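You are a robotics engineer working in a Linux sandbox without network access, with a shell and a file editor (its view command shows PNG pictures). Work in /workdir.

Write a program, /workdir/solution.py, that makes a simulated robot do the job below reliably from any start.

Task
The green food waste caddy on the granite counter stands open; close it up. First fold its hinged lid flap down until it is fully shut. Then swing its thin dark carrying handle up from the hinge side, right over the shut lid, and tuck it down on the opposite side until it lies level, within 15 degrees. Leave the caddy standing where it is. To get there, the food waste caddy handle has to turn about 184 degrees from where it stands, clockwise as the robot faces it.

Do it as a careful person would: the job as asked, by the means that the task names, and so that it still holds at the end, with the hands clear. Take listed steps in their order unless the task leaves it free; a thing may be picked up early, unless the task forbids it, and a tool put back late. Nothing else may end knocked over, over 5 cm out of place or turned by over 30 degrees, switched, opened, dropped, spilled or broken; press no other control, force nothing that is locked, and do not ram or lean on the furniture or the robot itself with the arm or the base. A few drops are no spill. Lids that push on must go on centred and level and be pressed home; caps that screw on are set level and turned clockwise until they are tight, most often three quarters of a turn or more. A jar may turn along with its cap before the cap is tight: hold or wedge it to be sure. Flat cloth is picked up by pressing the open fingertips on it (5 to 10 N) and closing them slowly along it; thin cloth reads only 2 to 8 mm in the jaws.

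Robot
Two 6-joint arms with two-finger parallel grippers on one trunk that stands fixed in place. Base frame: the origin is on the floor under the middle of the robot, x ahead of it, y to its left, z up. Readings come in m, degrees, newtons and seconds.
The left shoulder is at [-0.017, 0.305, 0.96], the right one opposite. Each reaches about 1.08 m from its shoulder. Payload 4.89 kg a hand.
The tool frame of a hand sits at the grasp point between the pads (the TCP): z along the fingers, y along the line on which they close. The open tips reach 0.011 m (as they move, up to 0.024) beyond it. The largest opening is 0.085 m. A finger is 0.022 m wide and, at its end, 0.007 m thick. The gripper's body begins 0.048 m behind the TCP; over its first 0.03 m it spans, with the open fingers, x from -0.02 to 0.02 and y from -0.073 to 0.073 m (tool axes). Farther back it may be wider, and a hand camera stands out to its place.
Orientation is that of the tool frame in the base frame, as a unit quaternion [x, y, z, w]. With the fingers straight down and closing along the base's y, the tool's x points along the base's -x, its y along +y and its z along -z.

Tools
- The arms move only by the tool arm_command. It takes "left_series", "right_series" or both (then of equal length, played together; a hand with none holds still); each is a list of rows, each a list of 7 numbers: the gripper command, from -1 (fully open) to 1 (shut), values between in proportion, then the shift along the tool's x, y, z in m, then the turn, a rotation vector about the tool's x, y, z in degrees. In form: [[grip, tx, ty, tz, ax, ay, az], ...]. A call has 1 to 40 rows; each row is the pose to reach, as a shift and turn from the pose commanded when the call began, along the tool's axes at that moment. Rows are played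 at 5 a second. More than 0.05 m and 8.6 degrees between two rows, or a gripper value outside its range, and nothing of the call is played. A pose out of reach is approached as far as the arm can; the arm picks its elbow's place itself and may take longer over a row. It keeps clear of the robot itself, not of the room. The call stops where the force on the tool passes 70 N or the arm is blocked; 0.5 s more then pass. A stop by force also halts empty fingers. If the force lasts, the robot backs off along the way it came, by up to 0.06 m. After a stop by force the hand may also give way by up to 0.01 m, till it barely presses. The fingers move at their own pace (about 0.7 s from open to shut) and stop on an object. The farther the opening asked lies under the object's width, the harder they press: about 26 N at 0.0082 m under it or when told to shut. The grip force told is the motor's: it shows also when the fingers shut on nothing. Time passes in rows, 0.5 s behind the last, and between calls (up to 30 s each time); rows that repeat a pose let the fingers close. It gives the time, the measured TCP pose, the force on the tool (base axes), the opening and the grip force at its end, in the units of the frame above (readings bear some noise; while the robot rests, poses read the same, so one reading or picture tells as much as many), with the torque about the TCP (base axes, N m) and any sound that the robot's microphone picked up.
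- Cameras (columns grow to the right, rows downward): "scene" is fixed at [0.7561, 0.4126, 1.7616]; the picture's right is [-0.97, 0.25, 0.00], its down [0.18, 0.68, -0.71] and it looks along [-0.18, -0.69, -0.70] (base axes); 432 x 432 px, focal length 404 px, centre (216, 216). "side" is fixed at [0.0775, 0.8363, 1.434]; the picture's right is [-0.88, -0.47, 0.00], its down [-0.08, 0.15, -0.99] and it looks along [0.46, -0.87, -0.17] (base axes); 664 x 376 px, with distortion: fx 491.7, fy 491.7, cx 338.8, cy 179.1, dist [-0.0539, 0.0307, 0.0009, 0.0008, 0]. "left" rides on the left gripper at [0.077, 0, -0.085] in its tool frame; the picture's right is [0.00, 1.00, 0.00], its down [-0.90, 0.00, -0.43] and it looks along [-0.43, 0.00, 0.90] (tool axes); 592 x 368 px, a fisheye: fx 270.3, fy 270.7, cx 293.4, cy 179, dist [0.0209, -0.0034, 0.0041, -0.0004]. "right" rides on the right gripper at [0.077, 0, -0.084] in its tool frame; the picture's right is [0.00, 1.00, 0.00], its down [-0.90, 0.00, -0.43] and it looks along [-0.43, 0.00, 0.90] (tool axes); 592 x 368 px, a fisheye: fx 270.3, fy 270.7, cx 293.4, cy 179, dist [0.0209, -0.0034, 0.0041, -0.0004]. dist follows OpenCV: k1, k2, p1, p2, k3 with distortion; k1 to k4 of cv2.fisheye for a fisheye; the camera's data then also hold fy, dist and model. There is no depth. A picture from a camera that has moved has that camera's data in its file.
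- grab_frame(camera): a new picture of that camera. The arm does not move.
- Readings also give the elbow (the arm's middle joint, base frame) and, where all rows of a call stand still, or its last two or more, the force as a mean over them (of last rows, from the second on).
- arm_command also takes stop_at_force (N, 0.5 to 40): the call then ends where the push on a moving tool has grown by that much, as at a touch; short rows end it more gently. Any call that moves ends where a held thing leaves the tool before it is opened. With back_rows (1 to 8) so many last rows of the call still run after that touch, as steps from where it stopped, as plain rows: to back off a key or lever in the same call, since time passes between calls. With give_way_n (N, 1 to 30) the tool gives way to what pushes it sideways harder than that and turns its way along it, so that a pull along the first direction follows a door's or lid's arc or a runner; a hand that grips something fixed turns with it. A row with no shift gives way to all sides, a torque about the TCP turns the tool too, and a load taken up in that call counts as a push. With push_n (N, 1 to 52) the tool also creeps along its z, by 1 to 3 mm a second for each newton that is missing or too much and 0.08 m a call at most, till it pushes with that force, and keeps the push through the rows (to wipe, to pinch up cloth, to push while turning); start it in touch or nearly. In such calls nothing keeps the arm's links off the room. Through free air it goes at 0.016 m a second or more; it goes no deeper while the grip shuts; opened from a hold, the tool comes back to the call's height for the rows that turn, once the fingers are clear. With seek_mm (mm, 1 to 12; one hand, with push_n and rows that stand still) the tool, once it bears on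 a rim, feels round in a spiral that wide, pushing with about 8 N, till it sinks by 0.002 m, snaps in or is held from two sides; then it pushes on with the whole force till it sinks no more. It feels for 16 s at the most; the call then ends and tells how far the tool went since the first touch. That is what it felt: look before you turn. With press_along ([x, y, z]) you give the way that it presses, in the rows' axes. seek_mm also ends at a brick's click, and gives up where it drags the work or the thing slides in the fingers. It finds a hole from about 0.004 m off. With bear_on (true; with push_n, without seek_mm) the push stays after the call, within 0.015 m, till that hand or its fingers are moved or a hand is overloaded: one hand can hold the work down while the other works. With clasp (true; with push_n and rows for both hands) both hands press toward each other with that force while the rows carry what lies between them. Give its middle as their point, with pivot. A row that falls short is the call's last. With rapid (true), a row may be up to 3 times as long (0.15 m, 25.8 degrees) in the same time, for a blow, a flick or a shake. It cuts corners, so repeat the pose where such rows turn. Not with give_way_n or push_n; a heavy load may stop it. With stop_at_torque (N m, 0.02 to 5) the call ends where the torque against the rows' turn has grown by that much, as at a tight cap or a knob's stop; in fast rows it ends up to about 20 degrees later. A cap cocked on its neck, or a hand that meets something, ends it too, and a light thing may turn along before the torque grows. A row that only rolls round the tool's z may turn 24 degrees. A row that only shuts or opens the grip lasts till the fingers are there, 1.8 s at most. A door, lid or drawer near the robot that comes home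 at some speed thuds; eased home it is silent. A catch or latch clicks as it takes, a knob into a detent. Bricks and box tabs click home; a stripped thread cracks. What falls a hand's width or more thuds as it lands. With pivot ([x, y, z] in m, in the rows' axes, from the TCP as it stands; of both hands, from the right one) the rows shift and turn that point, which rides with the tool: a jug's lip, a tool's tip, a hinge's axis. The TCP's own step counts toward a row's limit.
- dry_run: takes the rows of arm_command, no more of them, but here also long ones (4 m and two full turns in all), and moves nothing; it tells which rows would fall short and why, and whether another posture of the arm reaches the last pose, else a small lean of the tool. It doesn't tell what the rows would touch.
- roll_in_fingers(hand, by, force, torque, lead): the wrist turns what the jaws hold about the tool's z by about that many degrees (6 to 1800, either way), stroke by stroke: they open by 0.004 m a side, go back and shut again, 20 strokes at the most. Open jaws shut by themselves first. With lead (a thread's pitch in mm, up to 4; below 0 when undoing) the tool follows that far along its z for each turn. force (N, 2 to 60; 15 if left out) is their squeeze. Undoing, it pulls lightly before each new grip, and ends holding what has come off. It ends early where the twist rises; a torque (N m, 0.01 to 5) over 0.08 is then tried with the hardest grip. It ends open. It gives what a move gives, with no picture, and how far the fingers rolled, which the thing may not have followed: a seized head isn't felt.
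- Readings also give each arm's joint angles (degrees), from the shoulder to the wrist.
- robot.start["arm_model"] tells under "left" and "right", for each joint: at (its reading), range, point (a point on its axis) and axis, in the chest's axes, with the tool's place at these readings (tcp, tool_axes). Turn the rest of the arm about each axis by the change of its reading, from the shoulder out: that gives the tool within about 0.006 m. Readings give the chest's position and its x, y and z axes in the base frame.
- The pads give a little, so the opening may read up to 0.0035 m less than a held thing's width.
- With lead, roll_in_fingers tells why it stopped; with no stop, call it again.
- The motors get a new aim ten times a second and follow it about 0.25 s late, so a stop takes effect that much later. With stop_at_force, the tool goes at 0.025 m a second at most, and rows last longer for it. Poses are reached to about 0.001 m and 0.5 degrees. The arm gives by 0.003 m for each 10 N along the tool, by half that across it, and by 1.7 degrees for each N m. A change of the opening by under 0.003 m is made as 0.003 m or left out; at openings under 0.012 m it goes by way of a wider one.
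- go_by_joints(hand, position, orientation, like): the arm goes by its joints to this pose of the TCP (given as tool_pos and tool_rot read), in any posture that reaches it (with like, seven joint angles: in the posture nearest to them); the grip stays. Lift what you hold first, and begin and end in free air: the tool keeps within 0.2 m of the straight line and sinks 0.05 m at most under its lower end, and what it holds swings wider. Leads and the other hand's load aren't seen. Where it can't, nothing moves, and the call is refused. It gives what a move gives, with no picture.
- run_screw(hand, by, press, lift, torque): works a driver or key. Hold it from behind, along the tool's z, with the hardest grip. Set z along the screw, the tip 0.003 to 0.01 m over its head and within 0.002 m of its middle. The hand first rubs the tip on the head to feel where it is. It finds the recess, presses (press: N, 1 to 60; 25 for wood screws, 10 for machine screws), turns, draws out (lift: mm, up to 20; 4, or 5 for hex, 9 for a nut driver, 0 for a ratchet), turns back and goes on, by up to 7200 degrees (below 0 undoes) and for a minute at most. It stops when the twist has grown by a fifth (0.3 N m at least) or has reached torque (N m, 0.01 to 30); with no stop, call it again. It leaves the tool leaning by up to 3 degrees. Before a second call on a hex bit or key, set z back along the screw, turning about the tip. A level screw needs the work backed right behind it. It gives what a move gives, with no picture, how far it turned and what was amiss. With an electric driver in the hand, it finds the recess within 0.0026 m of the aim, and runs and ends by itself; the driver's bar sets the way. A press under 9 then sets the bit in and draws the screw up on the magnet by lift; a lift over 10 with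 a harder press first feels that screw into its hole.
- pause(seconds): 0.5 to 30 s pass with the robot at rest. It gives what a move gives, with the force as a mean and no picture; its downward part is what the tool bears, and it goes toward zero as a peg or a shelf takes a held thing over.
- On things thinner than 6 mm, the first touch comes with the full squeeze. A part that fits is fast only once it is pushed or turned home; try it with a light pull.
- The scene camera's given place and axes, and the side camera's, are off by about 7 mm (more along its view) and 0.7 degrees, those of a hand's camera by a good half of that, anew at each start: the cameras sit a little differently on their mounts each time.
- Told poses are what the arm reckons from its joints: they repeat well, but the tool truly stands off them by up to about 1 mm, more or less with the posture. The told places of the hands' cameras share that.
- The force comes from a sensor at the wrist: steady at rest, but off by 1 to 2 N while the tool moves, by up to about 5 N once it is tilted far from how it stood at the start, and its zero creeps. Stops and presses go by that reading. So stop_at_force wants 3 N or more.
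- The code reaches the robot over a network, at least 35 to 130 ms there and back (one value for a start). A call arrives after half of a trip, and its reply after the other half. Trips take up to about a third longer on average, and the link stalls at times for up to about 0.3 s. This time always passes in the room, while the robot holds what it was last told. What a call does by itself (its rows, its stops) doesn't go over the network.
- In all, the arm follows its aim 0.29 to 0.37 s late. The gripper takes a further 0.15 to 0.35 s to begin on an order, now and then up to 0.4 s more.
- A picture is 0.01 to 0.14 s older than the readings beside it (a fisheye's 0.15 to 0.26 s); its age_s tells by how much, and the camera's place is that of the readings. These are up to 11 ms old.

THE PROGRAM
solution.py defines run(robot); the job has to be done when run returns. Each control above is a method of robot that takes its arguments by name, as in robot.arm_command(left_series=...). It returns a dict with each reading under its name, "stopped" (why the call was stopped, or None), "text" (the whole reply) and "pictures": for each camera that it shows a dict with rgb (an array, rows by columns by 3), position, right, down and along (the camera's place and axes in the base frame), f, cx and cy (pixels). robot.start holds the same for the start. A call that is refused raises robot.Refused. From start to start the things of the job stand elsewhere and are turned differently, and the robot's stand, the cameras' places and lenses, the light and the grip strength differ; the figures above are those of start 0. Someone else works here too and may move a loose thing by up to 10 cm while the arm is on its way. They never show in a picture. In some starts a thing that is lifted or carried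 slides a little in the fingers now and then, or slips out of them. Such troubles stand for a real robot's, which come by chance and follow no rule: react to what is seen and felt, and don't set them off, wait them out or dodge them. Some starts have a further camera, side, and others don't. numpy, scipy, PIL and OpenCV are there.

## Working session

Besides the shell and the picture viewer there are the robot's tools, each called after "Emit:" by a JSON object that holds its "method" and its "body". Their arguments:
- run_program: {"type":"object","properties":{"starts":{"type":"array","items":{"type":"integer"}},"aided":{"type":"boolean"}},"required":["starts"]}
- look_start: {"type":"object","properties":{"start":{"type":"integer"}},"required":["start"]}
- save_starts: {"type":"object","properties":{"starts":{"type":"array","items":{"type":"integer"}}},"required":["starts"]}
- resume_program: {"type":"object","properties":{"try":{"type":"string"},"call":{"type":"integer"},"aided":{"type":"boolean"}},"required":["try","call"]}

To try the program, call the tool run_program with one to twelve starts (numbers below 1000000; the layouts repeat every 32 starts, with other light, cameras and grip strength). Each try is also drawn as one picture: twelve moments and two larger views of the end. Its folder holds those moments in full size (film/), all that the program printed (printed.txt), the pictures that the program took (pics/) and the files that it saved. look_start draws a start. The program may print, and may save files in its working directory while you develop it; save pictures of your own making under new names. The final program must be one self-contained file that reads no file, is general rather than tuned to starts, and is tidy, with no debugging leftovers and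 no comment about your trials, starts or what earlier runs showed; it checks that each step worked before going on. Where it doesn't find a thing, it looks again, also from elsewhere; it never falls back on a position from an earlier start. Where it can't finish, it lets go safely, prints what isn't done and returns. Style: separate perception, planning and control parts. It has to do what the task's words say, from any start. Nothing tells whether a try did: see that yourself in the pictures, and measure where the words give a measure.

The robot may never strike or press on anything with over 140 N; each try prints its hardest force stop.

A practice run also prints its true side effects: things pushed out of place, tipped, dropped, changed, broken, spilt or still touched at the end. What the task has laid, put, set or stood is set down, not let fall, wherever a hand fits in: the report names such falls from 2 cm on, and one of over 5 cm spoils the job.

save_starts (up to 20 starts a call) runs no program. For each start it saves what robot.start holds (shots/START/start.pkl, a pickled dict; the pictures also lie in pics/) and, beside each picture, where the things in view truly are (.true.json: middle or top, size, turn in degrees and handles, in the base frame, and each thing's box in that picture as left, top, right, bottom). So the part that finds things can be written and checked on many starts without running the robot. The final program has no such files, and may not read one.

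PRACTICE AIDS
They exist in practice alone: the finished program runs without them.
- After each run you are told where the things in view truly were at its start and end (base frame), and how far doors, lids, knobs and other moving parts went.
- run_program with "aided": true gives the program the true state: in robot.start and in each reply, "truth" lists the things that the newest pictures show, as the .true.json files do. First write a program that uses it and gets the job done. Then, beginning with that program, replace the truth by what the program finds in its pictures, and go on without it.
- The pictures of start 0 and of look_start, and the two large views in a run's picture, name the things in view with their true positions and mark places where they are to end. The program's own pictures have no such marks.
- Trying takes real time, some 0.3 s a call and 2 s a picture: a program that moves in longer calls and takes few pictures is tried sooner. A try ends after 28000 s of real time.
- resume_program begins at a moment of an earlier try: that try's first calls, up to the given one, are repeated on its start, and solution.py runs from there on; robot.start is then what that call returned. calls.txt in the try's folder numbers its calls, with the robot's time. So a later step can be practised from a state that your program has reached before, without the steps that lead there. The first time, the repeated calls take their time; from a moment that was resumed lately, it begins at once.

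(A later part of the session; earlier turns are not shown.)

Emit:
{"method": "run_program", "body": {"starts": [4,12,30,2], "aided": true}}

```text
start 4: the program ran to its end; ended at 124 s after 67 calls; force stops 0; side effects: none; picture: runs/007_start4/film.png
truly, at the start (base frame, m): food waste caddy lid middle [1.007, -0.176, 1.103], turned to 108.0 degrees (shut 0.0, open 108.0); food waste caddy handle middle [0.979, -0.184, 1.003], turned to -94.0 degrees (shut -94.0, open 94.0)
truly, at the end (base frame, m): food waste caddy lid middle [0.907, -0.205, 1.036], turned to -0.0 degrees (shut 0.0, open 108.0); food waste caddy handle middle [0.836, -0.225, 1.003], turned to 94.0 degrees (shut -94.0, open 94.0)
truly, parts that move: food waste caddy lid turns from 0 (shut) to 108 (open) degrees: 108 at the start, -0 to 108 on the way, -0 at the end; food waste caddy handle turns from -94 (shut) to 94 (open) degrees: -94 at the start, -94 to 94 on the way, 94 at the end; tub drawer slides from 0 (shut) to 380 (open) mm: 0 at the start, 0 to 0 on the way, 0 at the end
.5 {'scene': 0.41, 'side': 0.57, 'right': 0.83} 0.3s
  see* 0.908 -0.203 194.8 lid 108.0 ERR 1.0 0.8 -1.1 lid 0.0 {'scene': 0.97, 'side': 0.96, 'right': 0.92} 0.5s
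PLAN lid right (0.124, 0.058, 0.027) 0.08 1 cost 15.2 end 20 [[0.47, 0.7, -0.53], [0.51, 0.39, -0.77]]
  see 0.909 -0.201 194.3 lid 108.0 ERR 1.8 3.1 -1.5 lid 0.0 {'scene': 0.99, 'side': 0.95, 'right': 0.56} 0.2s
  move t=30.6 True 12.0 err 0.5mm 0.3d z=1.1427 TRUE 0.907 -0.204 -164.2 lid 108.0 han 184
  see 0.909 -0.200 194.9 lid 108.0 ERR 2.3 3.7 -1.0 lid 0.0 {'scene': 0.99, 'side': 0.95, 'right': 0.4} 0.2s
  move t=41.1 True 12.0 err 0.7mm 0.2d z=1.0797 TRUE 0.907 -0.204 -163.6 lid 10.3 han 184
  move t=43.2 True  err 0.4mm 0.0d z=1.1219 TRUE 0.907 -0.204 -163.8 lid 2.6 han 184
  see 0.908 -0.201 195.9 lid 3.1 ERR 1.1 2.6 -0.2 lid 0.5 {'scene': 0.99, 'side': 0.95, 'right': 0.8} 0.2s
PLAN press right [ 5. 44. 37. 89. 91.  5.] 0.2
  see 0.907 -0.203 195.9 lid 1.5 ERR -0.2 0.8 -0.3 lid -1.1 {'scene': 0.99, 'side': 0.88, 'right': 0.7} 0.2s
   ! 53.2 heard: click | stopped in row 13 (right hand): the force on the tool changed by as much as was asked; the commanded pose now lies on the row's line, as far along as the tool got [0.2, 0.0, -0.1] [-1.1, 0.4, 1.3]
  move t=53.2 False 12.0 err 29.4mm 0.0d z=1.0662 TRUE 0.907 -0.204 -163.8 lid -0.0 han 184
  move t=54.9 True  err 0.8mm 0.0d z=1.0988 TRUE 0.907 -0.204 -163.8 lid -0.0 han 184
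  see 0.908 -0.202 196.9 lid 0.0 ERR 1.1 1.9 0.7 lid 0.0 {'scene': 0.99, 'side': 0.89, 'left': 0.51} 0.2s
  see 0.908 -0.202 196.7 lid 0.0 ERR 1.0 2.0 0.5 lid 0.0 {'scene': 0.99, 'side': 0.89, 'left': 0.5} 0.2s
  see* 0.907 -0.204 196.8 lid 0.0 ERR -0.5 0.1 0.6 lid 0.0 {'scene': 0.99, 'side': 0.89, 'left': 0.96} 0.5s
PLAN handle left (0.099, -0.085, 0.004) 0.046 1 cost 27.8 end -2 [[0.66, -0.66, -0.38], [0.22, -0.89, -0.41]]
  see 0.907 -0.203 197.3 lid 0.0 ERR -0.3 1.4 1.1 lid 0.0 {'scene': 0.93, 'side': 0.87, 'left': 0.69} 1.9s
  move t=91.9 True 12.0 err 0.8mm 0.2d z=1.0060 TRUE 0.907 -0.204 -163.8 lid -0.0 han 184
  see 0.906 -0.203 198.1 lid 0.0 ERR -0.6 1.4 1.9 lid 0.0 {'scene': 0.92, 'side': 0.86, 'left': 0.46} 2.2s
  move t=110.5 True 12.0 err 1.1mm 0.4d z=1.0111 TRUE 0.908 -0.204 -163.8 lid -0.0 han -4
  move t=112.6 True  err 0.5mm 0.1d z=1.0332 TRUE 0.908 -0.204 -163.8 lid -0.0 han -4
  see 0.907 -0.204 196.3 lid 0.0 ERR -0.7 0.3 0.1 lid 0.0 {'scene': 1.0, 'side': 0.92, 'left': 0.96} 0.2s
  handle -4.0
The lid is shut and the handle lies level at the front.

start 12: the program ran to its end; ended at 92 s after 56 calls; force stops 0; side effects: none; picture: runs/007_start12/film.png
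truly, at the start (base frame, m): food waste caddy lid middle [0.883, -0.09, 1.103], turned to 108.0 degrees (shut 0.0, open 108.0); food waste caddy handle middle [0.911, -0.099, 1.003], turned to -94.0 degrees (shut -94.0, open 94.0)
truly, at the end (base frame, m): food waste caddy lid middle [0.981, -0.123, 1.036], turned to -0.0 degrees (shut 0.0, open 108.0); food waste caddy handle middle [1.051, -0.148, 1.003], turned to 94.0 degrees (shut -94.0, open 94.0)
truly, parts that move: food waste caddy lid turns from 0 (shut) to 108 (open) degrees: 108 at the start, -0 to 108 on the way, -0 at the end; food waste caddy handle turns from -94 (shut) to 94 (open) degrees: -94 at the start, -94 to 94 on the way, 94 at the end; tub drawer slides from 0 (shut) to 380 (open) mm: 0 at the start, 0 to 0 on the way, 0 at the end
  see 0.985 -0.113 -19.5 lid 107.4 ERR 3.3 10.0 -0.9 lid -0.6 {'scene': 0.75, 'side': 0.48} 1.4s
  see 0.983 -0.125 -18.3 lid 108.0 ERR 0.5 -2.1 0.3 lid 0.0 {'scene': 0.66, 'right': 0.61} 0.1s
  see 0.974 -0.126 -19.3 lid 107.5 ERR -7.6 -2.6 -0.7 lid -0.5 {'scene': 0.4, 'side': 0.5, 'right': 0.9} 0.3s
  see* 0.982 -0.121 -18.7 lid 108.0 ERR 0.3 1.9 -0.2 lid 0.0 {'scene': 0.99, 'right': 0.95, 'side': 0.97} 0.4s
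PLAN lid right (0.124, -0.058, 0.027) 0.04 1 cost 7.7 end 20 [[0.54, 0.76, -0.36], [0.54, 0.76, -0.36]]
  see 0.982 -0.121 -18.9 lid 108.0 ERR 0.0 2.0 -0.4 lid 0.0 {'scene': 0.99, 'right': 0.73} 0.1s
  move t=31.0 True 12.0 err 0.3mm 0.2d z=1.1601 TRUE 0.982 -0.123 -18.6 lid 108.0 han 184
  see 0.982 -0.121 -18.9 lid 108.0 ERR -0.1 2.3 -0.4 lid 0.0 {'scene': 1.0, 'right': 0.67} 0.1s
  move t=40.8 True 12.0 err 0.5mm 0.3d z=1.0828 TRUE 0.981 -0.123 -19.3 lid 16.3 han 184
  move t=42.9 True  err 0.2mm 0.2d z=1.1027 TRUE 0.981 -0.124 -19.9 lid 2.6 han 184
  see 0.980 -0.121 -20.6 lid 2.8 ERR -0.9 2.8 -0.7 lid 0.2 {'scene': 0.99, 'side': 1.0, 'right': 0.92} 0.2s
PLAN press right [  8.  56.  32. 128.  88.  -2.] 1.5
  see 0.980 -0.121 -20.2 lid 1.9 ERR -0.6 3.0 -0.3 lid -0.7 {'scene': 0.99, 'side': 1.0, 'right': 0.76} 0.3s
   ! 52.7 heard: click | stopped in row 13 (right hand): the force on the tool changed by as much as was asked; the commanded pose now lies on the row's line, as far along as the tool got [0.2, -0.9, -0.2] [0.6, 0.0, 1.5]
  move t=52.7 False 12.0 err 29.5mm 0.5d z=1.0656 TRUE 0.980 -0.124 -20.0 lid -0.0 han 184
  move t=54.4 True  err 0.9mm 0.5d z=1.0970 TRUE 0.980 -0.124 -20.0 lid -0.0 han 184
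PLAN handle right (0.099, -0.085, 0.004) 0.046 1 cost 22.2 end -2 [[0.34, 0.8, -0.49], [0.57, 0.68, -0.46]]
  see 0.981 -0.122 -19.6 lid 0.0 ERR 0.6 2.2 0.4 lid 0.0 {'scene': 0.99, 'right': 0.76} 0.1s
  move t=66.5 True 12.0 err 0.7mm 0.2d z=1.0078 TRUE 0.980 -0.124 -20.0 lid -0.0 han 184
  see 0.982 -0.122 -18.7 lid 0.0 ERR 1.9 1.7 1.3 lid 0.0 {'scene': 0.99, 'right': 0.52} 0.1s
  move t=82.1 True 12.0 err 0.4mm 0.1d z=1.0103 TRUE 0.980 -0.123 -19.3 lid -0.0 han -4
  move t=84.3 True  err 1.1mm 0.2d z=1.0367 TRUE 0.980 -0.123 -19.3 lid -0.0 han -4
  see 0.980 -0.121 -20.9 lid 0.3 ERR -0.4 2.1 -1.6 lid 0.3 {'scene': 1.0, 'right': 0.94} 0.1s
  handle -4.0
The lid is shut and the handle lies level at the front.

start 30: the program ran to its end; ended at 90 s after 56 calls; force stops 0; side effects: none; picture: runs/007_start30/film.png
truly, at the start (base frame, m): food waste caddy lid middle [0.989, -0.123, 1.103], turned to 108.0 degrees (shut 0.0, open 108.0); food waste caddy handle middle [0.995, -0.095, 1.003], turned to -94.0 degrees (shut -94.0, open 94.0)
truly, at the end (base frame, m): food waste caddy lid middle [1.011, -0.021, 1.036], turned to -0.0 degrees (shut 0.0, open 108.0); food waste caddy handle middle [1.025, 0.052, 1.003], turned to 94.0 degrees (shut -94.0, open 94.0)
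truly, parts that move: food waste caddy lid turns from 0 (shut) to 108 (open) degrees: 108 at the start, -0 to 108 on the way, -0 at the end; food waste caddy handle turns from -94 (shut) to 94 (open) degrees: -94 at the start, -94 to 94 on the way, 94 at the end; utensil drawer slides from 0 (shut) to 380 (open) mm: 0 at the start, 0 to 0 on the way, 0 at the end; tub drawer slides from 0 (shut) to 380 (open) mm: 0 at the start, 0 to 0 on the way, 0 at the end
  see 1.019 -0.012 78.8 lid 108.0 ERR 8.9 9.0 0.3 lid 0.0 {'scene': 0.58, 'side': 0.8} 1.5s
  see 1.010 -0.018 78.4 lid 108.0 ERR 0.0 3.1 -0.1 lid 0.0 {'scene': 0.38, 'side': 0.95, 'left': 0.67} 0.3s
  see 1.013 -0.014 78.1 lid 108.0 ERR 2.6 7.0 -0.4 lid 0.0 {'scene': 0.49, 'side': 0.87, 'left': 0.61} 0.2s
  see* 1.016 -0.023 78.1 lid 108.0 ERR 5.8 -1.8 -0.4 lid 0.0 {'scene': 0.95, 'side': 0.96, 'left': 0.97} 0.4s
PLAN lid left (0.124, 0.058, 0.027) 0.04 -1 cost 8.2 end 20 [[0.78, -0.45, -0.43], [0.78, -0.45, -0.43]]
  see 1.015 -0.025 78.1 lid 108.0 ERR 5.3 -3.7 -0.5 lid 0.0 {'scene': 0.94, 'side': 0.95, 'left': 0.76} 0.2s
  move t=29.1 True 12.0 err 0.7mm 0.4d z=1.1580 TRUE 1.010 -0.021 78.5 lid 108.0 han 184
  see 1.015 -0.025 78.0 lid 108.0 ERR 5.4 -3.5 -0.5 lid 0.0 {'scene': 0.93, 'side': 0.96, 'left': 0.66} 0.3s
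  move t=39.3 True 12.0 err 0.6mm 0.0d z=1.0854 TRUE 1.010 -0.021 78.5 lid 15.2 han 184
  move t=41.4 True  err 0.7mm 0.2d z=1.1091 TRUE 1.010 -0.021 78.9 lid 2.6 han 184
  see 1.016 -0.022 79.0 lid 4.6 ERR 5.7 -1.5 0.1 lid 2.0 {'scene': 0.94, 'side': 0.99, 'left': 0.76} 0.3s
PLAN press left [ 11.  56.  33. 135.  76. -14.] 2.1
  see 1.016 -0.021 78.2 lid 4.6 ERR 5.6 0.1 -0.7 lid 2.0 {'scene': 0.93, 'side': 0.99, 'left': 0.62} 0.3s
   ! 52.2 heard: click | stopped in row 13 (left hand): the force on the tool changed by as much as was asked; the commanded pose now lies on the row's line, as far along as the tool got [1.5, -0.1, 3.9] [-0.2, 0.5, 0.4]
  move t=52.2 False 12.0 err 31.4mm 0.4d z=1.0665 TRUE 1.010 -0.021 78.9 lid -0.0 han 184
  move t=54.7 True  err 2.0mm 0.2d z=1.0995 TRUE 1.010 -0.021 78.9 lid -0.0 han 184
PLAN handle left (0.099, 0.085, 0.004) 0.046 -1 cost 18.2 end -2 [[0.78, -0.45, -0.43], [0.9, 0.0, -0.44]]
  see 1.013 -0.023 78.0 lid 2.2 ERR 3.4 -2.3 -1.0 lid 2.2 {'scene': 0.95, 'side': 0.97, 'left': 0.66} 0.2s
  move t=64.6 True 12.0 err 0.4mm 0.1d z=1.0070 TRUE 1.010 -0.021 78.9 lid -0.0 han 184
  see 1.013 -0.022 77.4 lid 2.0 ERR 3.4 -0.8 -1.5 lid 2.0 {'scene': 0.95, 'side': 0.98, 'left': 0.37} 0.2s
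  move t=80.0 True 12.0 err 0.7mm 0.2d z=1.0106 TRUE 1.010 -0.022 79.1 lid -0.0 han -4
  move t=82.0 True  err 0.3mm 0.2d z=1.0344 TRUE 1.010 -0.022 79.1 lid -0.0 han -4
  see 1.017 -0.023 78.9 lid 1.7 ERR 6.6 -0.8 -0.2 lid 1.7 {'scene': 0.94, 'side': 1.0, 'left': 0.9} 0.2s
  handle -4.0
The lid is shut and the handle lies level at the front.

start 2: the program ran to its end; ended at 93 s after 55 calls; force stops 0; side effects: none; picture: runs/007_start2/film.png
truly, at the start (base frame, m): food waste caddy lid middle [0.651, -0.029, 1.103], turned to 108.0 degrees (shut 0.0, open 108.0); food waste caddy handle middle [0.681, -0.032, 1.003], turned to -94.0 degrees (shut -94.0, open 94.0)
truly, at the end (base frame, m): food waste caddy lid middle [0.755, -0.04, 1.036], turned to -0.0 degrees (shut 0.0, open 108.0); food waste caddy handle middle [0.829, -0.049, 1.003], turned to 94.0 degrees (shut -94.0, open 94.0)
truly, parts that move: food waste caddy lid turns from 0 (shut) to 108 (open) degrees: 108 at the start, -0 to 108 on the way, -0 at the end; food waste caddy handle turns from -94 (shut) to 94 (open) degrees: -94 at the start, -94 to 94 on the way, 94 at the end; tub drawer slides from 0 (shut) to 380 (open) mm: 0 at the start, 0 to 0 on the way, 0 at the end; utensil drawer slides from 0 (shut) to 380 (open) mm: 0 at the start, 0 to 0 on the way, 0 at the end
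  see 0.761 -0.036 -6.2 lid 108.0 ERR 6.3 4.9 0.7 lid 0.0 {'scene': 0.37, 'side': 0.71} 1.4s
  see 0.758 -0.043 -6.1 lid 108.0 ERR 2.8 -2.4 0.8 lid 0.0 {'scene': 0.56, 'side': 0.76, 'right': 0.9} 0.3s
  see 0.756 -0.038 -6.7 lid 108.0 ERR 1.1 3.0 0.2 lid 0.0 {'scene': 0.48, 'side': 0.69, 'right': 0.57} 0.2s
  see* 0.760 -0.034 -6.6 lid 108.0 ERR 4.5 6.5 0.3 lid 0.0 {'scene': 0.97, 'side': 0.98, 'right': 0.95} 0.5s
PLAN lid right (0.124, -0.058, 0.027) 0.04 1 cost 5.3 end 20 [[-0.12, 0.83, -0.55], [-0.12, 0.83, -0.55]]
  see 0.758 -0.036 -6.4 lid 108.0 ERR 2.8 5.2 0.4 lid 0.0 {'scene': 0.97, 'side': 0.97, 'right': 0.74} 0.2s
  move t=31.6 True 12.0 err 0.7mm 0.3d z=1.1611 TRUE 0.755 -0.041 -6.9 lid 108.0 han 184
  see 0.758 -0.036 -6.6 lid 108.0 ERR 2.7 5.2 0.3 lid 0.0 {'scene': 0.95, 'side': 0.98, 'right': 0.63} 0.2s
  move t=42.1 True 12.0 err 0.4mm 0.1d z=1.0871 TRUE 0.755 -0.041 -6.9 lid 16.0 han 184
  move t=44.2 True  err 0.5mm 0.2d z=1.1173 TRUE 0.755 -0.041 -6.9 lid 2.6 han 184
  see 0.759 -0.036 -7.6 lid 3.1 ERR 3.6 5.4 -0.7 lid 0.5 {'scene': 0.99, 'side': 0.99, 'right': 0.87} 0.3s
PLAN press right [ 16.  42.  41.  93.  85. -28.] 0.2
  see 0.759 -0.038 -8.7 lid 1.3 ERR 4.1 3.1 -1.8 lid -1.3 {'scene': 0.84, 'side': 0.97, 'right': 0.57} 0.4s
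   ! 54.5 heard: click | stopped in row 12 (right hand): the force on the tool changed by as much as was asked; the commanded pose now lies on the row's line, as far along as the tool got [-0.1, -0.3, 0.0] [0.5, 0.5, 2.1]
  move t=54.5 False 12.0 err 30.9mm 0.4d z=1.0684 TRUE 0.755 -0.041 -6.9 lid -0.0 han 184
  move t=56.0 True  err 0.6mm 0.5d z=1.0995 TRUE 0.755 -0.041 -6.9 lid -0.0 han 184
PLAN handle right (0.099, -0.085, 0.004) 0.06 1 cost 15.7 end -2 [[0.23, 0.82, -0.53], [0.23, 0.82, -0.53]]
  see 0.758 -0.036 -7.9 lid 0.0 ERR 2.7 4.7 -1.0 lid 0.0 {'scene': 0.94, 'side': 0.99, 'right': 0.75} 0.2s
  move t=68.7 True 12.0 err 0.3mm 0.3d z=1.0069 TRUE 0.755 -0.041 -6.9 lid -0.0 han 184
  see 0.758 -0.037 -7.5 lid 0.9 ERR 3.0 4.5 -0.7 lid 0.9 {'scene': 0.94, 'side': 0.98, 'right': 0.6} 0.2s
  move t=83.7 True 12.0 err 0.4mm 0.3d z=1.0098 TRUE 0.754 -0.040 -6.9 lid -0.0 han -4
  move t=85.8 True  err 0.8mm 0.2d z=1.0382 TRUE 0.754 -0.040 -6.9 lid -0.0 han -4
  see 0.759 -0.033 -7.3 lid 0.6 ERR 5.3 7.3 -0.4 lid 0.6 {'scene': 0.88, 'side': 0.98, 'right': 0.97} 0.2s
  handle -4.0
The lid is shut and the handle lies level at the front.
```

```bash
cd /workdir; cat dev/build.sh; cat dev/src/1_model.py dev/src/2_see.py
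```

```text
#!/bin/bash
cd /workdir/dev; cat src/[1-4]_*.py > ../solution.py; [ "$1" = final ] || cat tail.py >> ../solution.py; python3 -m py_compile ../solution.py && rm -rf ../__pycache__ && wc -l ../solution.py
"""Close a food waste caddy: fold its lid shut, then swing its handle over to the front.

Lid and handle are both flaps on level, parallel axes. Each is taken loosely between
the half-open fingers and led along its arc, so that the light caddy is never gripped.
Lengths are in metres, angles in degrees.
"""
import itertools
from dataclasses import dataclass, replace

import cv2
import numpy as np
from scipy.ndimage import map_coordinates
from scipy.optimize import least_squares
from scipy.spatial.transform import Rotation, Slerp

# ======================================================================================
# Models: the caddy and the arms
# ======================================================================================

UP = np.array([0.0, 0.0, 1.0])
SIDES = ("left", "right")
COUNTER = 0.88

# The caddy's frame lies under its middle: x away from the hinge, y along it, z up.
# Rounded rectangles are given as half depth, half width and corner radius.
FOOT = (0.059, 0.069, 0.022)
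NECK = (0.070, 0.080, 0.024)
RIM = (0.074, 0.084, 0.027)
LID_PLATE = (0.075, 0.085, 0.027)
NECK_HEIGHT, RIM_HEIGHT = 0.143, 0.150
LID_MIDDLE = 0.076
HANDLE_LENGTH, HANDLE_HALF_SPAN, HANDLE_HALF_GAUGE = 0.101, 0.088, 0.002


def unit(v):
    v = np.asarray(v, float)
    return v / np.maximum(np.linalg.norm(v, axis=-1, keepdims=True), 1e-12)


def dot(a, b):
    return np.sum(a * b, axis=-1, keepdims=True)


def sin_cos(degrees):
    radians = np.radians(np.asarray(degrees, float))[..., None]
    return np.sin(radians), np.cos(radians)


def tool_axes(z, y):
    """Tool frames with the fingers along z, closing as nearly along y as they can."""
    z, y = np.broadcast_arrays(z, y)
    y = unit(y - z * dot(y, z))
    return np.stack([np.cross(y, z), y, z], axis=-1)


@dataclass(frozen=True)
class Flap:
    """A part that turns about the caddy's y. At 0 it points to the front, at 90 up."""
    name: str
    hinge: tuple       # a point on the axis
    offset: float      # of its middle plane from the axis
    thickness: float
    opened: float
    closed: float
    tips_over: float   # below this angle its weight carries it on
    lead_to: float     # the fingers lead it down to here where they can
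    overlap: float     # how far the fingertips reach over its edge
    openings: tuple    # finger openings that suit it
    holds: tuple       # discs (out from the axis, along it, radius) whose rims can be held

    def directions(self, angle):
        """The flap's outward direction and its normal at these angles."""
        s, c = sin_cos(angle)
        return c * [1, 0, 0] + s * UP, c * UP - s * [1, 0, 0]

    def to_caddy(self, points, angle):
        out, normal = self.directions(angle)
        points = np.asarray(points, float)
        return (self.hinge + points[..., :1] * out + points[..., 1:2] * [0, 1, 0]
                + (points[..., 2:] + self.offset) * normal)

    def from_caddy(self, points, angle):
        s, c = (v[..., 0] for v in sin_cos(angle))
        x, z = points[..., 0] - self.hinge[0], points[..., 2] - self.hinge[2]
        return c * x + s * z, points[..., 1], c * z - s * x - self.offset


LID = Flap("lid", hinge=(-0.076, 0.0, 0.152), offset=0.004, thickness=0.009,
           opened=108.0, closed=0.0, tips_over=70.0, lead_to=12.0, overlap=0.017,
           openings=(0.04, 0.06, 0.08),
           holds=((0.124, 0.058, 0.027), (0.124, -0.058, 0.027), (0.124, 0.0, 0.027),
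                  (0.085, 0.073, 0.012), (0.085, -0.073, 0.012)))
HANDLE = Flap("handle", hinge=(0.0, 0.0, 0.128), offset=0.0, thickness=0.012,
              opened=184.0, closed=-4.0, tips_over=55.0, lead_to=-2.0, overlap=0.015,
              openings=(0.034, 0.046, 0.06),
              holds=((0.099, 0.085, 0.004), (0.099, -0.085, 0.004)))


def slab_distance(x, y, z, outline, half_thickness):
    """Signed distance to a plate with a rounded rectangular outline."""
    half_x, half_y, radius = outline
    qx, qy = np.abs(x) - half_x + radius, np.abs(y) - half_y + radius
    flat = np.hypot(np.maximum(qx, 0), np.maximum(qy, 0)) + np.minimum(np.maximum(qx, qy), 0) - radius
    tall = np.abs(z) - half_thickness
    return np.hypot(np.maximum(flat, 0), np.maximum(tall, 0)) + np.minimum(np.maximum(flat, tall), 0)


def body_distance(points):
    x, y, z = np.moveaxis(points, -1, 0)
    share = np.clip(z / NECK_HEIGHT, 0, 1)
    wall = [low + (high - low) * share for low, high in zip(FOOT, NECK)]
    rim_half = (RIM_HEIGHT - NECK_HEIGHT) / 2
    return np.minimum(slab_distance(x, y, z - NECK_HEIGHT / 2, wall, NECK_HEIGHT / 2),
                      slab_distance(x, y, z - NECK_HEIGHT - rim_half, RIM, rim_half))


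def flap_distance(flap, points, angle):
    out, y, across = flap.from_caddy(points, angle)
    if flap is LID:
        return slab_distance(out - LID_MIDDLE, y, across, LID_PLATE, flap.thickness / 2)
    beside, beyond = np.abs(y) - HANDLE_HALF_SPAN, out - HANDLE_LENGTH
    strap = np.hypot(beside, np.maximum(np.maximum(beyond, -out), 0))
    bar = np.hypot(beyond, np.maximum(beside, 0))
    return np.hypot(np.maximum(np.minimum(strap, bar) - HANDLE_HALF_GAUGE, 0),
                    np.maximum(np.abs(across) - flap.thickness / 2, 0))


@dataclass(frozen=True)
class Caddy:
    """Where the caddy stands, and the angles of its two flaps."""
    x: float
    y: float
    yaw: float
    lid: float = LID.opened
    handle: float = HANDLE.opened

    @property
    def origin(self):
        return np.array([self.x, self.y, COUNTER])

    @property
    def axes(self):
        s, c = np.sin(np.radians(self.yaw)), np.cos(np.radians(self.yaw))
        return np.array([[c, -s, 0.0], [s, c, 0.0], [0.0, 0.0, 1.0]])

    @property
    def middle(self):
        return self.to_base([-0.03 * np.sin(np.radians(self.lid)), 0.0, 0.11 + 0.0004 * self.lid])

    def angle(self, flap):
        return getattr(self, flap.name)

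    def to_base(self, points):
        return np.asarray(points, float) @ self.axes.T + self.origin

    def from_base(self, points):
        return (points - self.origin) @ self.axes

    def distance(self, points, without=None):
        """From base-frame points to the caddy's surface, one flap left out if so asked."""
        local = self.from_base(points)
        return np.minimum.reduce([body_distance(local)] + [
            flap_distance(flap, local, self.angle(flap)) for flap in (LID, HANDLE) if flap is not without])

    def shift_from(self, other):
        """How far the caddy's corners lie from where they are in the other estimate."""
        corners = [[RIM[0] * a, RIM[1] * b, 0] for a in (-1, 1) for b in (-1, 1)]
        return np.linalg.norm(self.to_base(corners) - other.to_base(corners), axis=1).max()


FULL_OPENING = 0.085
HAND_CAMERA = np.array([0.077, 0.0, -0.085])


def fingertip(opening):
    """How far the fingertips reach beyond the TCP; they advance as the linkage shuts."""
    return np.sqrt(0.0575 ** 2 - (opening / 2 - 0.0057) ** 2) - 0.033


def hand_spheres(opening):
    """The gripper as rows of x, y, z and radius in the tool frame; the camera comes last."""
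    gap, tip = opening / 2, fingertip(opening)
    finger = [(x, gap + 0.0035, tip - back, 0.0035)
              for x in (-0.008, 0.0, 0.008) for back in (0.003, 0.011, 0.019, 0.028)]
    finger += [(x, gap + 0.008, tip - back, 0.0065) for x in (-0.005, 0.005) for back in (0.015, 0.031)]
    finger += [(x, gap + out, tip - back, 0.009)
               for x in (-0.009, 0.009) for out, back in ((0.008, 0.046), (0.025, 0.051))]
    finger += [(0.0, gap / 2 + 0.042, tip - 0.072, 0.017), (0.0, 0.057, tip - 0.094, 0.017),
               (0.0, gap / 2 + 0.01, tip / 2 - 0.064, 0.017)]
    fingers = [(x, sign * y, z, r) for sign in (-1, 1) for x, y, z, r in finger]
    body = [(0.0, 0.0, -0.082, 0.028)] + [(0.0, 0.0, -back, 0.044) for back in (0.115, 0.155, 0.195)]
    fittings = [(-0.05, 0.0, -0.105, 0.028), (0.053, 0.0, -0.115, 0.013), (0.081, 0.0, -0.098, 0.023)]
    return np.array(fingers + body + fittings)


class Kinematics:
    """One six-joint arm in closed form, with the elbow up and the wrist as it starts."""

    def __init__(self, start, side):
        model = start["arm_model"][side]
        points, axes = np.array(model["point"]), np.array(model["axis"])
        across, along = axes[1], np.array(model["tool_axes"][2])
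        upper, fore, hand = points[3] - points[1], points[4] - points[3], model["tcp"] - points[5]
        self.side = side
        self.base = np.array(start["chest position"]) + points[0]
        self.mirror = np.sign(axes[0][2])
        self.upper = np.linalg.norm(np.cross(upper, across))
        self.fore = np.linalg.norm(np.cross(fore, across))
        self.sideways = (points[5] - points[0]) @ across
        self.wrist = np.linalg.norm(np.cross(hand, along))
        self.hand = hand @ along
        self.limits = np.delete(np.array(model["range"]), 2, axis=0)
        self.limits[4] = (20.0, 160.0)  # away from the wrist's singular postures

    def inverse(self, position, axes):
        """Joint angles for tool poses, and how much of the arm's length is to spare."""
        z = axes[..., 2]
        centre = position - self.hand * z - self.base
        spread = np.hypot(centre[..., 0], centre[..., 1])
        swing = np.arctan2(centre[..., 1], centre[..., 0]) - np.arcsin(np.clip(self.sideways / spread, -1, 1))
        out = np.stack([np.cos(swing), np.sin(swing), np.zeros_like(swing)], axis=-1)
        across = np.cross(UP, out)
        link = unit(np.cross(z, across))
        end = centre - self.wrist * link
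        ahead, above = dot(end, out)[..., 0], end[..., 2]
        span = np.hypot(ahead, above)
        elbow = np.arccos(np.clip((span ** 2 - self.upper ** 2 - self.fore ** 2)
                                  / (2 * self.upper * self.fore), -1, 1))
        lean = np.arctan2(ahead, above) - np.arctan2(self.fore * np.sin(elbow),
                                                     self.upper + self.fore * np.cos(elbow))
        pitch = np.arctan2(link[..., 2], dot(link, out)[..., 0])
        bend = np.arcsin(np.clip(dot(z, across)[..., 0], -1, 1))
        roll = np.arctan2(dot(link, axes[..., 1]), -dot(link, axes[..., 0]))[..., 0]
        joints = [self.mirror * swing, lean, elbow, lean + elbow + pitch,
                  np.pi / 2 - self.mirror * bend, self.mirror * roll]
        return np.degrees(np.stack(joints, axis=-1)), self.upper + self.fore - span

    def forward(self, joints):
        """The tool's position and axes, and the arm's links as spheres (x, y, z, radius)."""
        swing, lean, elbow, wrist, bend, roll = np.moveaxis(np.asarray(joints, float), -1, 0)
        s, c = sin_cos(self.mirror * swing)
        out, across = c * [1, 0, 0] + s * [0, 1, 0], c * [0, 1, 0] - s * [1, 0, 0]

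        def leaning(angle):
            s, c = sin_cos(angle)
            return s * out + c * UP

        offset = self.sideways * across
        knee = self.base + self.upper * leaning(lean)
        end = knee + self.fore * leaning(lean + elbow)
        link = leaning(90 + lean + elbow - wrist)
        centre = end + offset + self.wrist * link
        s, c = sin_cos(self.mirror * (90 - bend))
        z = c * leaning(180 + lean + elbow - wrist) + s * across
        s, c = sin_cos(self.mirror * roll)
        x = -c * link - s * np.cross(z, link)
        links = [(self.base + offset + share * (knee - self.base), 0.07) for share in (0.25, 0.5, 0.75, 1.0)]
        links += [(knee + share * (end - knee), 0.06) for share in (0.0, 0.2, 0.4, 0.6, 0.8)]
        links += [(end, 0.055), (end + offset / 2, 0.05), (end + offset, 0.06), (centre, 0.06)]
        spheres = np.stack([np.concatenate([p, np.full_like(p[..., :1], r)], axis=-1) for p, r in links], axis=-2)
        return centre + self.hand * z, np.stack([x, np.cross(z, x), z], axis=-1), spheres

    def spheres(self, joints, opening):
        """The links and then the gripper as spheres in the base frame: centres and radii."""
        position, axes, links = self.forward(joints)
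        hand = hand_spheres(opening)
        centres = position[..., None, :] + hand[:, :3] @ np.swapaxes(axes, -1, -2)
        radii = np.concatenate([links.reshape(-1, *links.shape[-2:])[0, :, 3], hand[:, 3]])
        return np.concatenate([links[..., :3], centres], axis=-2), radii

    def joint_margin(self, joints):
        return np.minimum(joints - self.limits[:, 0], self.limits[:, 1] - joints).min(axis=-1)


# ======================================================================================
# Perception
# ======================================================================================

PALE_GREEN, FULL_GREEN = 0.05, 0.16
HAND_MOUNT_ERROR = np.array([0.004] * 3 + [np.radians(0.4)] * 3)
FIXED_MOUNT_ERROR = np.array([0.007, 0.007, 0.012] + [np.radians(0.7)] * 3)


def ring(outline, height):
    """Corner points of a level rounded rectangle."""
    half_x, half_y, radius = outline
    s, c = sin_cos(np.linspace(0, 90, 5))
    quarter = np.hstack([half_x - radius + radius * c, half_y - radius + radius * s, 0 * s + height])
    return np.vstack([quarter * [a, b, 1] for a in (-1, 1) for b in (-1, 1)])


WALL_POINTS = np.vstack([ring(FOOT, 0.0), ring(NECK, NECK_HEIGHT)])
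RIM_POINTS = np.vstack([ring(RIM, NECK_HEIGHT), ring(RIM, RIM_HEIGHT)])
LID_POINTS = np.vstack([ring(LID_PLATE, side * LID.thickness / 2) for side in (-1, 1)]) + [LID_MIDDLE, 0, 0]


def outline_distance(caddy, eye, rays):
    """Angles in radians by which rays from the eye miss the caddy's green parts (below 0: hit)."""
    misses = []
    for points in (WALL_POINTS, RIM_POINTS, LID.to_caddy(LID_POINTS, caddy.lid)):
        sights = caddy.to_base(points) - eye
        ahead = unit(sights.mean(axis=0))
        right = unit([ahead[1] + 1e-9, -ahead[0], 0.0])
        flat = sights @ np.array([right, np.cross(ahead, right)]).T / np.maximum(sights @ ahead, 1e-3)[:, None]
        hull = sights[cv2.convexHull(flat.astype(np.float32), returnPoints=False)[:, 0]]
        misses.append((rays @ unit(np.cross(np.roll(hull, -1, axis=0), hull)).T).max(axis=1))
    return np.minimum.reduce(misses)


def greenness(rgb):
    """How much greener each pixel is than the granite. Grey, blue and brown come out below 0."""
    red, green, blue = cv2.split(np.log(cv2.GaussianBlur(rgb.astype(np.float32), (0, 0), 0.8) + 20))
    over_red, over_blue = green - red, green - blue
    granite = ((over_red > -0.2) & (over_red < 0.04) & (over_blue > 0.02) & (over_blue < 0.3)
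               & (green > np.percentile(green, 60)))
    if granite.any():
        over_red, over_blue = over_red - np.median(over_red[granite]), over_blue - np.median(over_blue[granite])
    return np.minimum(over_red, over_blue + 0.08)


def square(size):
    return np.ones((2 * (int(size) // 2) + 1,) * 2, np.uint8)


class View:
    """One picture, reduced to its greenness and to rays along the outline of the green."""

    def __init__(self, camera, picture, robot_spheres):
        self.camera, self.picture, self.robot_spheres = camera, picture, robot_spheres
        self.focal = np.array([picture["f"], picture.get("fy", picture["f"])])
        self.centre = np.array([picture["cx"], picture["cy"]])
        self.distortion = np.asarray(picture.get("dist", np.zeros(5)), float)
        self.fisheye = picture.get("model") == "fisheye"
        self.told_eye = np.asarray(picture["position"], float)
        self.told_axes = np.column_stack([picture[name] for name in ("right", "down", "along")])

        self.greenness = greenness(picture["rgb"])
        self.mask = self.green_patch()
        self.edge_rays = self.visible_rays(self.edge_pixels())[1]
        step = max(3, int(np.sqrt(self.mask.sum() / 500)))
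        rows, columns = np.mgrid[:self.mask.shape[0]:step, :self.mask.shape[1]:step].reshape(2, -1)
        near = cv2.dilate(self.mask, square(16 * step))[rows, columns] > 0
        pixels, self.area_rays = self.visible_rays(np.c_[columns[near], rows[near]])
        self.area_green = self.mask[pixels[:, 1], pixels[:, 0]] > 0

    @property
    def shows_green(self):
        return len(self.edge_rays) >= 25 and self.area_green.sum() >= 40

    def green_patch(self):
        """The largest cluster of clearly green pixels, with its paler surroundings."""
        full = cv2.morphologyEx((self.greenness > FULL_GREEN).astype(np.uint8), cv2.MORPH_OPEN, square(3))
        pale = cv2.morphologyEx((self.greenness > PALE_GREEN).astype(np.uint8), cv2.MORPH_OPEN, square(3))
        count, clusters = cv2.connectedComponents(cv2.dilate(full, square(25)))
        if count < 2:
            return full
        core = (clusters == np.bincount(clusters[full > 0]).argmax()) & (full > 0)
        parts = cv2.connectedComponents(pale)[1]
        return np.isin(parts, np.unique(parts[core])).astype(np.uint8)

    def sample(self, pixels):
        return map_coordinates(self.greenness, [pixels[..., 1], pixels[..., 0]], order=1, mode="nearest")

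    def edge_pixels(self):
        """Points where the green ends sharply, each moved to the steepest drop."""
        bridged = cv2.morphologyEx(self.mask, cv2.MORPH_CLOSE, square(0.09 * np.sqrt(self.mask.sum())))
        contours = cv2.findContours(bridged, cv2.RETR_EXTERNAL, cv2.CHAIN_APPROX_NONE)[0]
        if not contours:
            return np.zeros((0, 2))
        points = np.vstack(contours)[:, 0]
        points = points[::max(1, len(points) // 250)]
        points = points[self.mask[points[:, 1], points[:, 0]] > 0]
        smooth = cv2.GaussianBlur(bridged.astype(np.float32), (0, 0), 2.0)
        outward = -unit(np.stack([g[points[:, 1], points[:, 0]] for g in np.gradient(smooth)[::-1]], axis=-1))
        steps = np.arange(-4.0, 3.01, 0.25)
        profile = self.sample(points[:, None] + steps[:, None] * outward[:, None])
        drop = profile[:, :-8] - profile[:, 8:]
        refined = points + steps[4:-4][drop.argmax(axis=1), None] * outward
        return refined[drop.max(axis=1) > 0.04]

    def visible_rays(self, pixels):
        """Those pixels, and their rays in the camera's axes, that the robot does not cover."""
        pixels = pixels[self.in_frame(pixels)]
        if not len(pixels):
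            return pixels, np.zeros((0, 3))
        flat = (pixels - self.centre) / self.focal
        undistort = cv2.fisheye.undistortPoints if self.fisheye else cv2.undistortPoints
        rays = unit(np.c_[undistort(flat[:, None], np.eye(3), self.distortion)[:, 0], np.ones(len(flat))])
        free = ~self.behind_robot(rays @ self.told_axes.T)
        return pixels[free], rays[free]

    def in_frame(self, pixels):
        inside = ((pixels >= 4) & (pixels < np.array(self.greenness.shape[::-1]) - 4)).all(axis=-1)
        return inside & (np.linalg.norm((pixels - self.centre) / self.focal, axis=-1) < 1.02)

    def behind_robot(self, rays):
        """Which base-frame rays meet the robot while they are still above the counter."""
        centres, radii = self.robot_spheres
        sights = centres - self.told_eye
        ranges = np.linalg.norm(sights, axis=1)
        apart = ranges > radii + 0.02
        margin = 0.006 + 0.012 * ranges[apart]
        width = np.arcsin(np.minimum((radii[apart] + margin) / ranges[apart], 1))
        return (rays @ unit(sights[apart]).T > np.cos(width)).any(axis=-1)

    def placed(self, mount):
        """The camera's place and axes, corrected by a shift and a turn in its own frame."""
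        return self.told_eye + self.told_axes @ mount[:3], self.told_axes @ cv2.Rodrigues(mount[3:])[0]

    def project(self, points, mount):
        eye, axes = self.placed(mount)
        local = (points - eye) @ axes
        local[..., 2] = np.maximum(local[..., 2], 1e-3)
        if self.fisheye:
            flat = cv2.fisheye.distortPoints((local[..., :2] / local[..., 2:]).reshape(-1, 1, 2),
                                             np.eye(3), self.distortion)
        else:
            flat = cv2.projectPoints(local.reshape(-1, 3), np.zeros(3), np.zeros(3), np.eye(3), self.distortion)[0]
        return self.centre + self.focal * flat.reshape(*points.shape[:-1], 2)

    def edge_errors(self, caddy, mount):
        eye, axes = self.placed(mount)
        return self.focal[0] * outline_distance(caddy, eye, self.edge_rays @ axes.T)

    def agreement(self, caddy, mount):
        """1 where the model covers just the green. Green may be missing, as the plastic mirrors."""
        eye, axes = self.placed(mount)
        miss = self.focal[0] * outline_distance(caddy, eye, self.area_rays @ axes.T)
        stray, bare = (self.area_green & (miss > 2)).sum(), (~self.area_green & (miss < -2)).sum()
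        area = 1 - (3 * stray + 0.7 * bare) / self.area_green.sum()
        return 0.5 * max(area, 0) + 0.5 * np.mean(np.abs(self.edge_errors(caddy, mount)) < 2)

    def handle_evidence(self, caddy, mount, angles):
        """For each angle, how well a dark strap shows there against the green (below 0: it is not there)."""
        straps = [(out, side * HANDLE_HALF_SPAN, 0) for side in (-1, 1) for out in np.linspace(0.02, 0.1, 17)]
        bar = [(HANDLE_LENGTH, y, 0) for y in np.linspace(-0.08, 0.08, 17)]
        points = caddy.to_base(HANDLE.to_caddy(straps + bar, angles[:, None]))
        eye = self.placed(mount)[0]
        rays = unit(points - eye)
        on_the_way = points[..., None, :] - np.linspace(0.006, 0.24, 40)[:, None] * rays[..., None, :]
        pixels = self.project(points, mount)
        telling = ((caddy.distance(on_the_way, without=HANDLE).min(axis=-1) > 0.001)
                   & (self.focal[0] * outline_distance(caddy, eye, rays.reshape(-1, 3)) < -3).reshape(rays.shape[:2])
                   & self.in_frame(pixels) & ~self.behind_robot(rays))
        width = 0.024 * self.focal[0] / np.linalg.norm(caddy.middle - eye) + 4
        around = cv2.morphologyEx(self.greenness, cv2.MORPH_CLOSE, square(width))
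        around = map_coordinates(around, [pixels[..., 1], pixels[..., 0]], order=1, mode="nearest")
        darkness = np.clip((around - self.sample(pixels)) / np.maximum(around, 1e-3), 0, 1)
        return np.where(telling & (around > 0.12), 2 * darkness - 0.8, 0).sum(axis=1)


class Locator:
    """Fits the caddy's outline to views, and learns on the way how each camera is mounted."""

    def __init__(self):
        self.mounts = {}

    def mount(self, camera):
        """The camera's correction, and the weight matrix of what is known about it."""
        spread = HAND_MOUNT_ERROR if camera in SIDES else FIXED_MOUNT_ERROR
        return self.mounts.get(camera, (np.zeros(6), np.diag(1 / spread)))

    def fit(self, views, guess, scales, free_mounts=True):
        """Robust fit, its scale in pixels shrinking. Gives the caddy, its score and the mounts."""
        cameras = sorted({view.camera for view in views})
        priors = [self.mount(camera) for camera in cameras]

        def unpack(values):
            caddy = replace(guess, x=values[0], y=values[1], yaw=values[2], lid=values[3])
            mounts = values[4:].reshape(-1, 6) if free_mounts else [mean for mean, _ in priors]
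            return caddy, dict(zip(cameras, mounts))

        def residuals(values, scale):
            caddy, mounts = unpack(values)
            lid = np.clip(caddy.lid, LID.closed, LID.opened) if free_mounts else guess.lid
            parts = [[2 * (caddy.lid - lid)]]
            for view in views:
                errors = view.edge_errors(caddy, mounts[view.camera])
                width = np.where(errors > 0, 2 * scale, scale)
                parts.append(errors / np.sqrt(1 + (errors / width) ** 2) * 0.4)
            parts += [weight @ (mounts[camera] - mean) for camera, (mean, weight) in zip(cameras, priors)]
            return np.concatenate(parts)

        values = np.array([guess.x, guess.y, guess.yaw, guess.lid])
        steps = [0.01, 0.01, 5.0, 5.0]
        if free_mounts:
            values = np.concatenate([values] + [mean for mean, _ in priors])
            steps += [0.01] * 6 * len(cameras)
        for scale in scales:
            result = least_squares(residuals, values, args=(scale,), x_scale=steps, ftol=1e-3, max_nfev=12)
            values = result.x

        caddy, mounts = unpack(values)
        score = np.mean([view.agreement(caddy, mounts[view.camera]) for view in views])
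        learnt = {}
        if free_mounts:
            covariance = np.linalg.inv(result.jac.T @ result.jac + 1e-6 * np.eye(len(values)))
            for i, camera in enumerate(cameras):
                block = covariance[4 + 6 * i:10 + 6 * i, 4 + 6 * i:10 + 6 * i]
                learnt[camera] = mounts[camera], np.linalg.cholesky(np.linalg.inv(block)).T
        return replace(caddy, lid=float(np.clip(caddy.lid, LID.closed, LID.opened))), score, learnt

    def guesses(self, views, last):
        """Starting points for a search: under the green's middle, in all turns and lid states."""
        view = max(views, key=lambda v: -(v.told_axes @ v.area_rays[v.area_green].mean(axis=0))[2])
        ray = view.told_axes @ view.area_rays[view.area_green].mean(axis=0)
        if last is None:
            states = [Caddy(0, 0, yaw) for yaw in range(0, 360, 20)]
        else:
            states = [replace(last, x=0, y=0, yaw=last.yaw + turn, lid=lid)
                      for turn in (0, -25, 25) for lid in (LID.opened, 55.0, LID.closed)]
        for state in states:
            spot = view.told_eye + ray * (state.middle[2] - view.told_eye[2]) / min(ray[2], -0.1) - state.middle
            yield replace(state, x=spot[0], y=spot[1])

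    def locate(self, views, last=None, learn=False):
        """The caddy as these views show it, or None. It is first sought where it was last."""
        views = [view for view in views if view.shows_green]
        if not views:
            return None
        fits = [] if last is None else [self.fit(views, last, (4, 1.5))]
        if not fits or fits[0][1] < 0.85:
            rough = [self.fit(views, guess, (20, 6), free_mounts=False) for guess in self.guesses(views, last)]
            rough.sort(key=lambda fit: -fit[1])
            fits += [self.fit(views, fit[0], (4, 1.5)) for fit in rough[:4]]
        caddy, score, mounts = max(fits, key=lambda fit: fit[1])
        if score < 0.65:
            return None
        if learn:
            self.mounts.update(mounts)
        return caddy

    def handle_angle(self, views, caddy):
        """The handle's angle, or None where the views do not show it clearly."""
        angles = np.arange(HANDLE.closed - 4, HANDLE.opened + 5, 2.0)
        evidence = sum(view.handle_evidence(caddy, self.mount(view.camera)[0], angles) for view in views)
        best = evidence.argmax()
        rival = evidence[np.abs(angles - angles[best]) > 20].max()
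        if evidence[best] < 4 or evidence[best] - rival < 3:
            return None
        return float(np.clip(angles[best], HANDLE.closed, HANDLE.opened))
```

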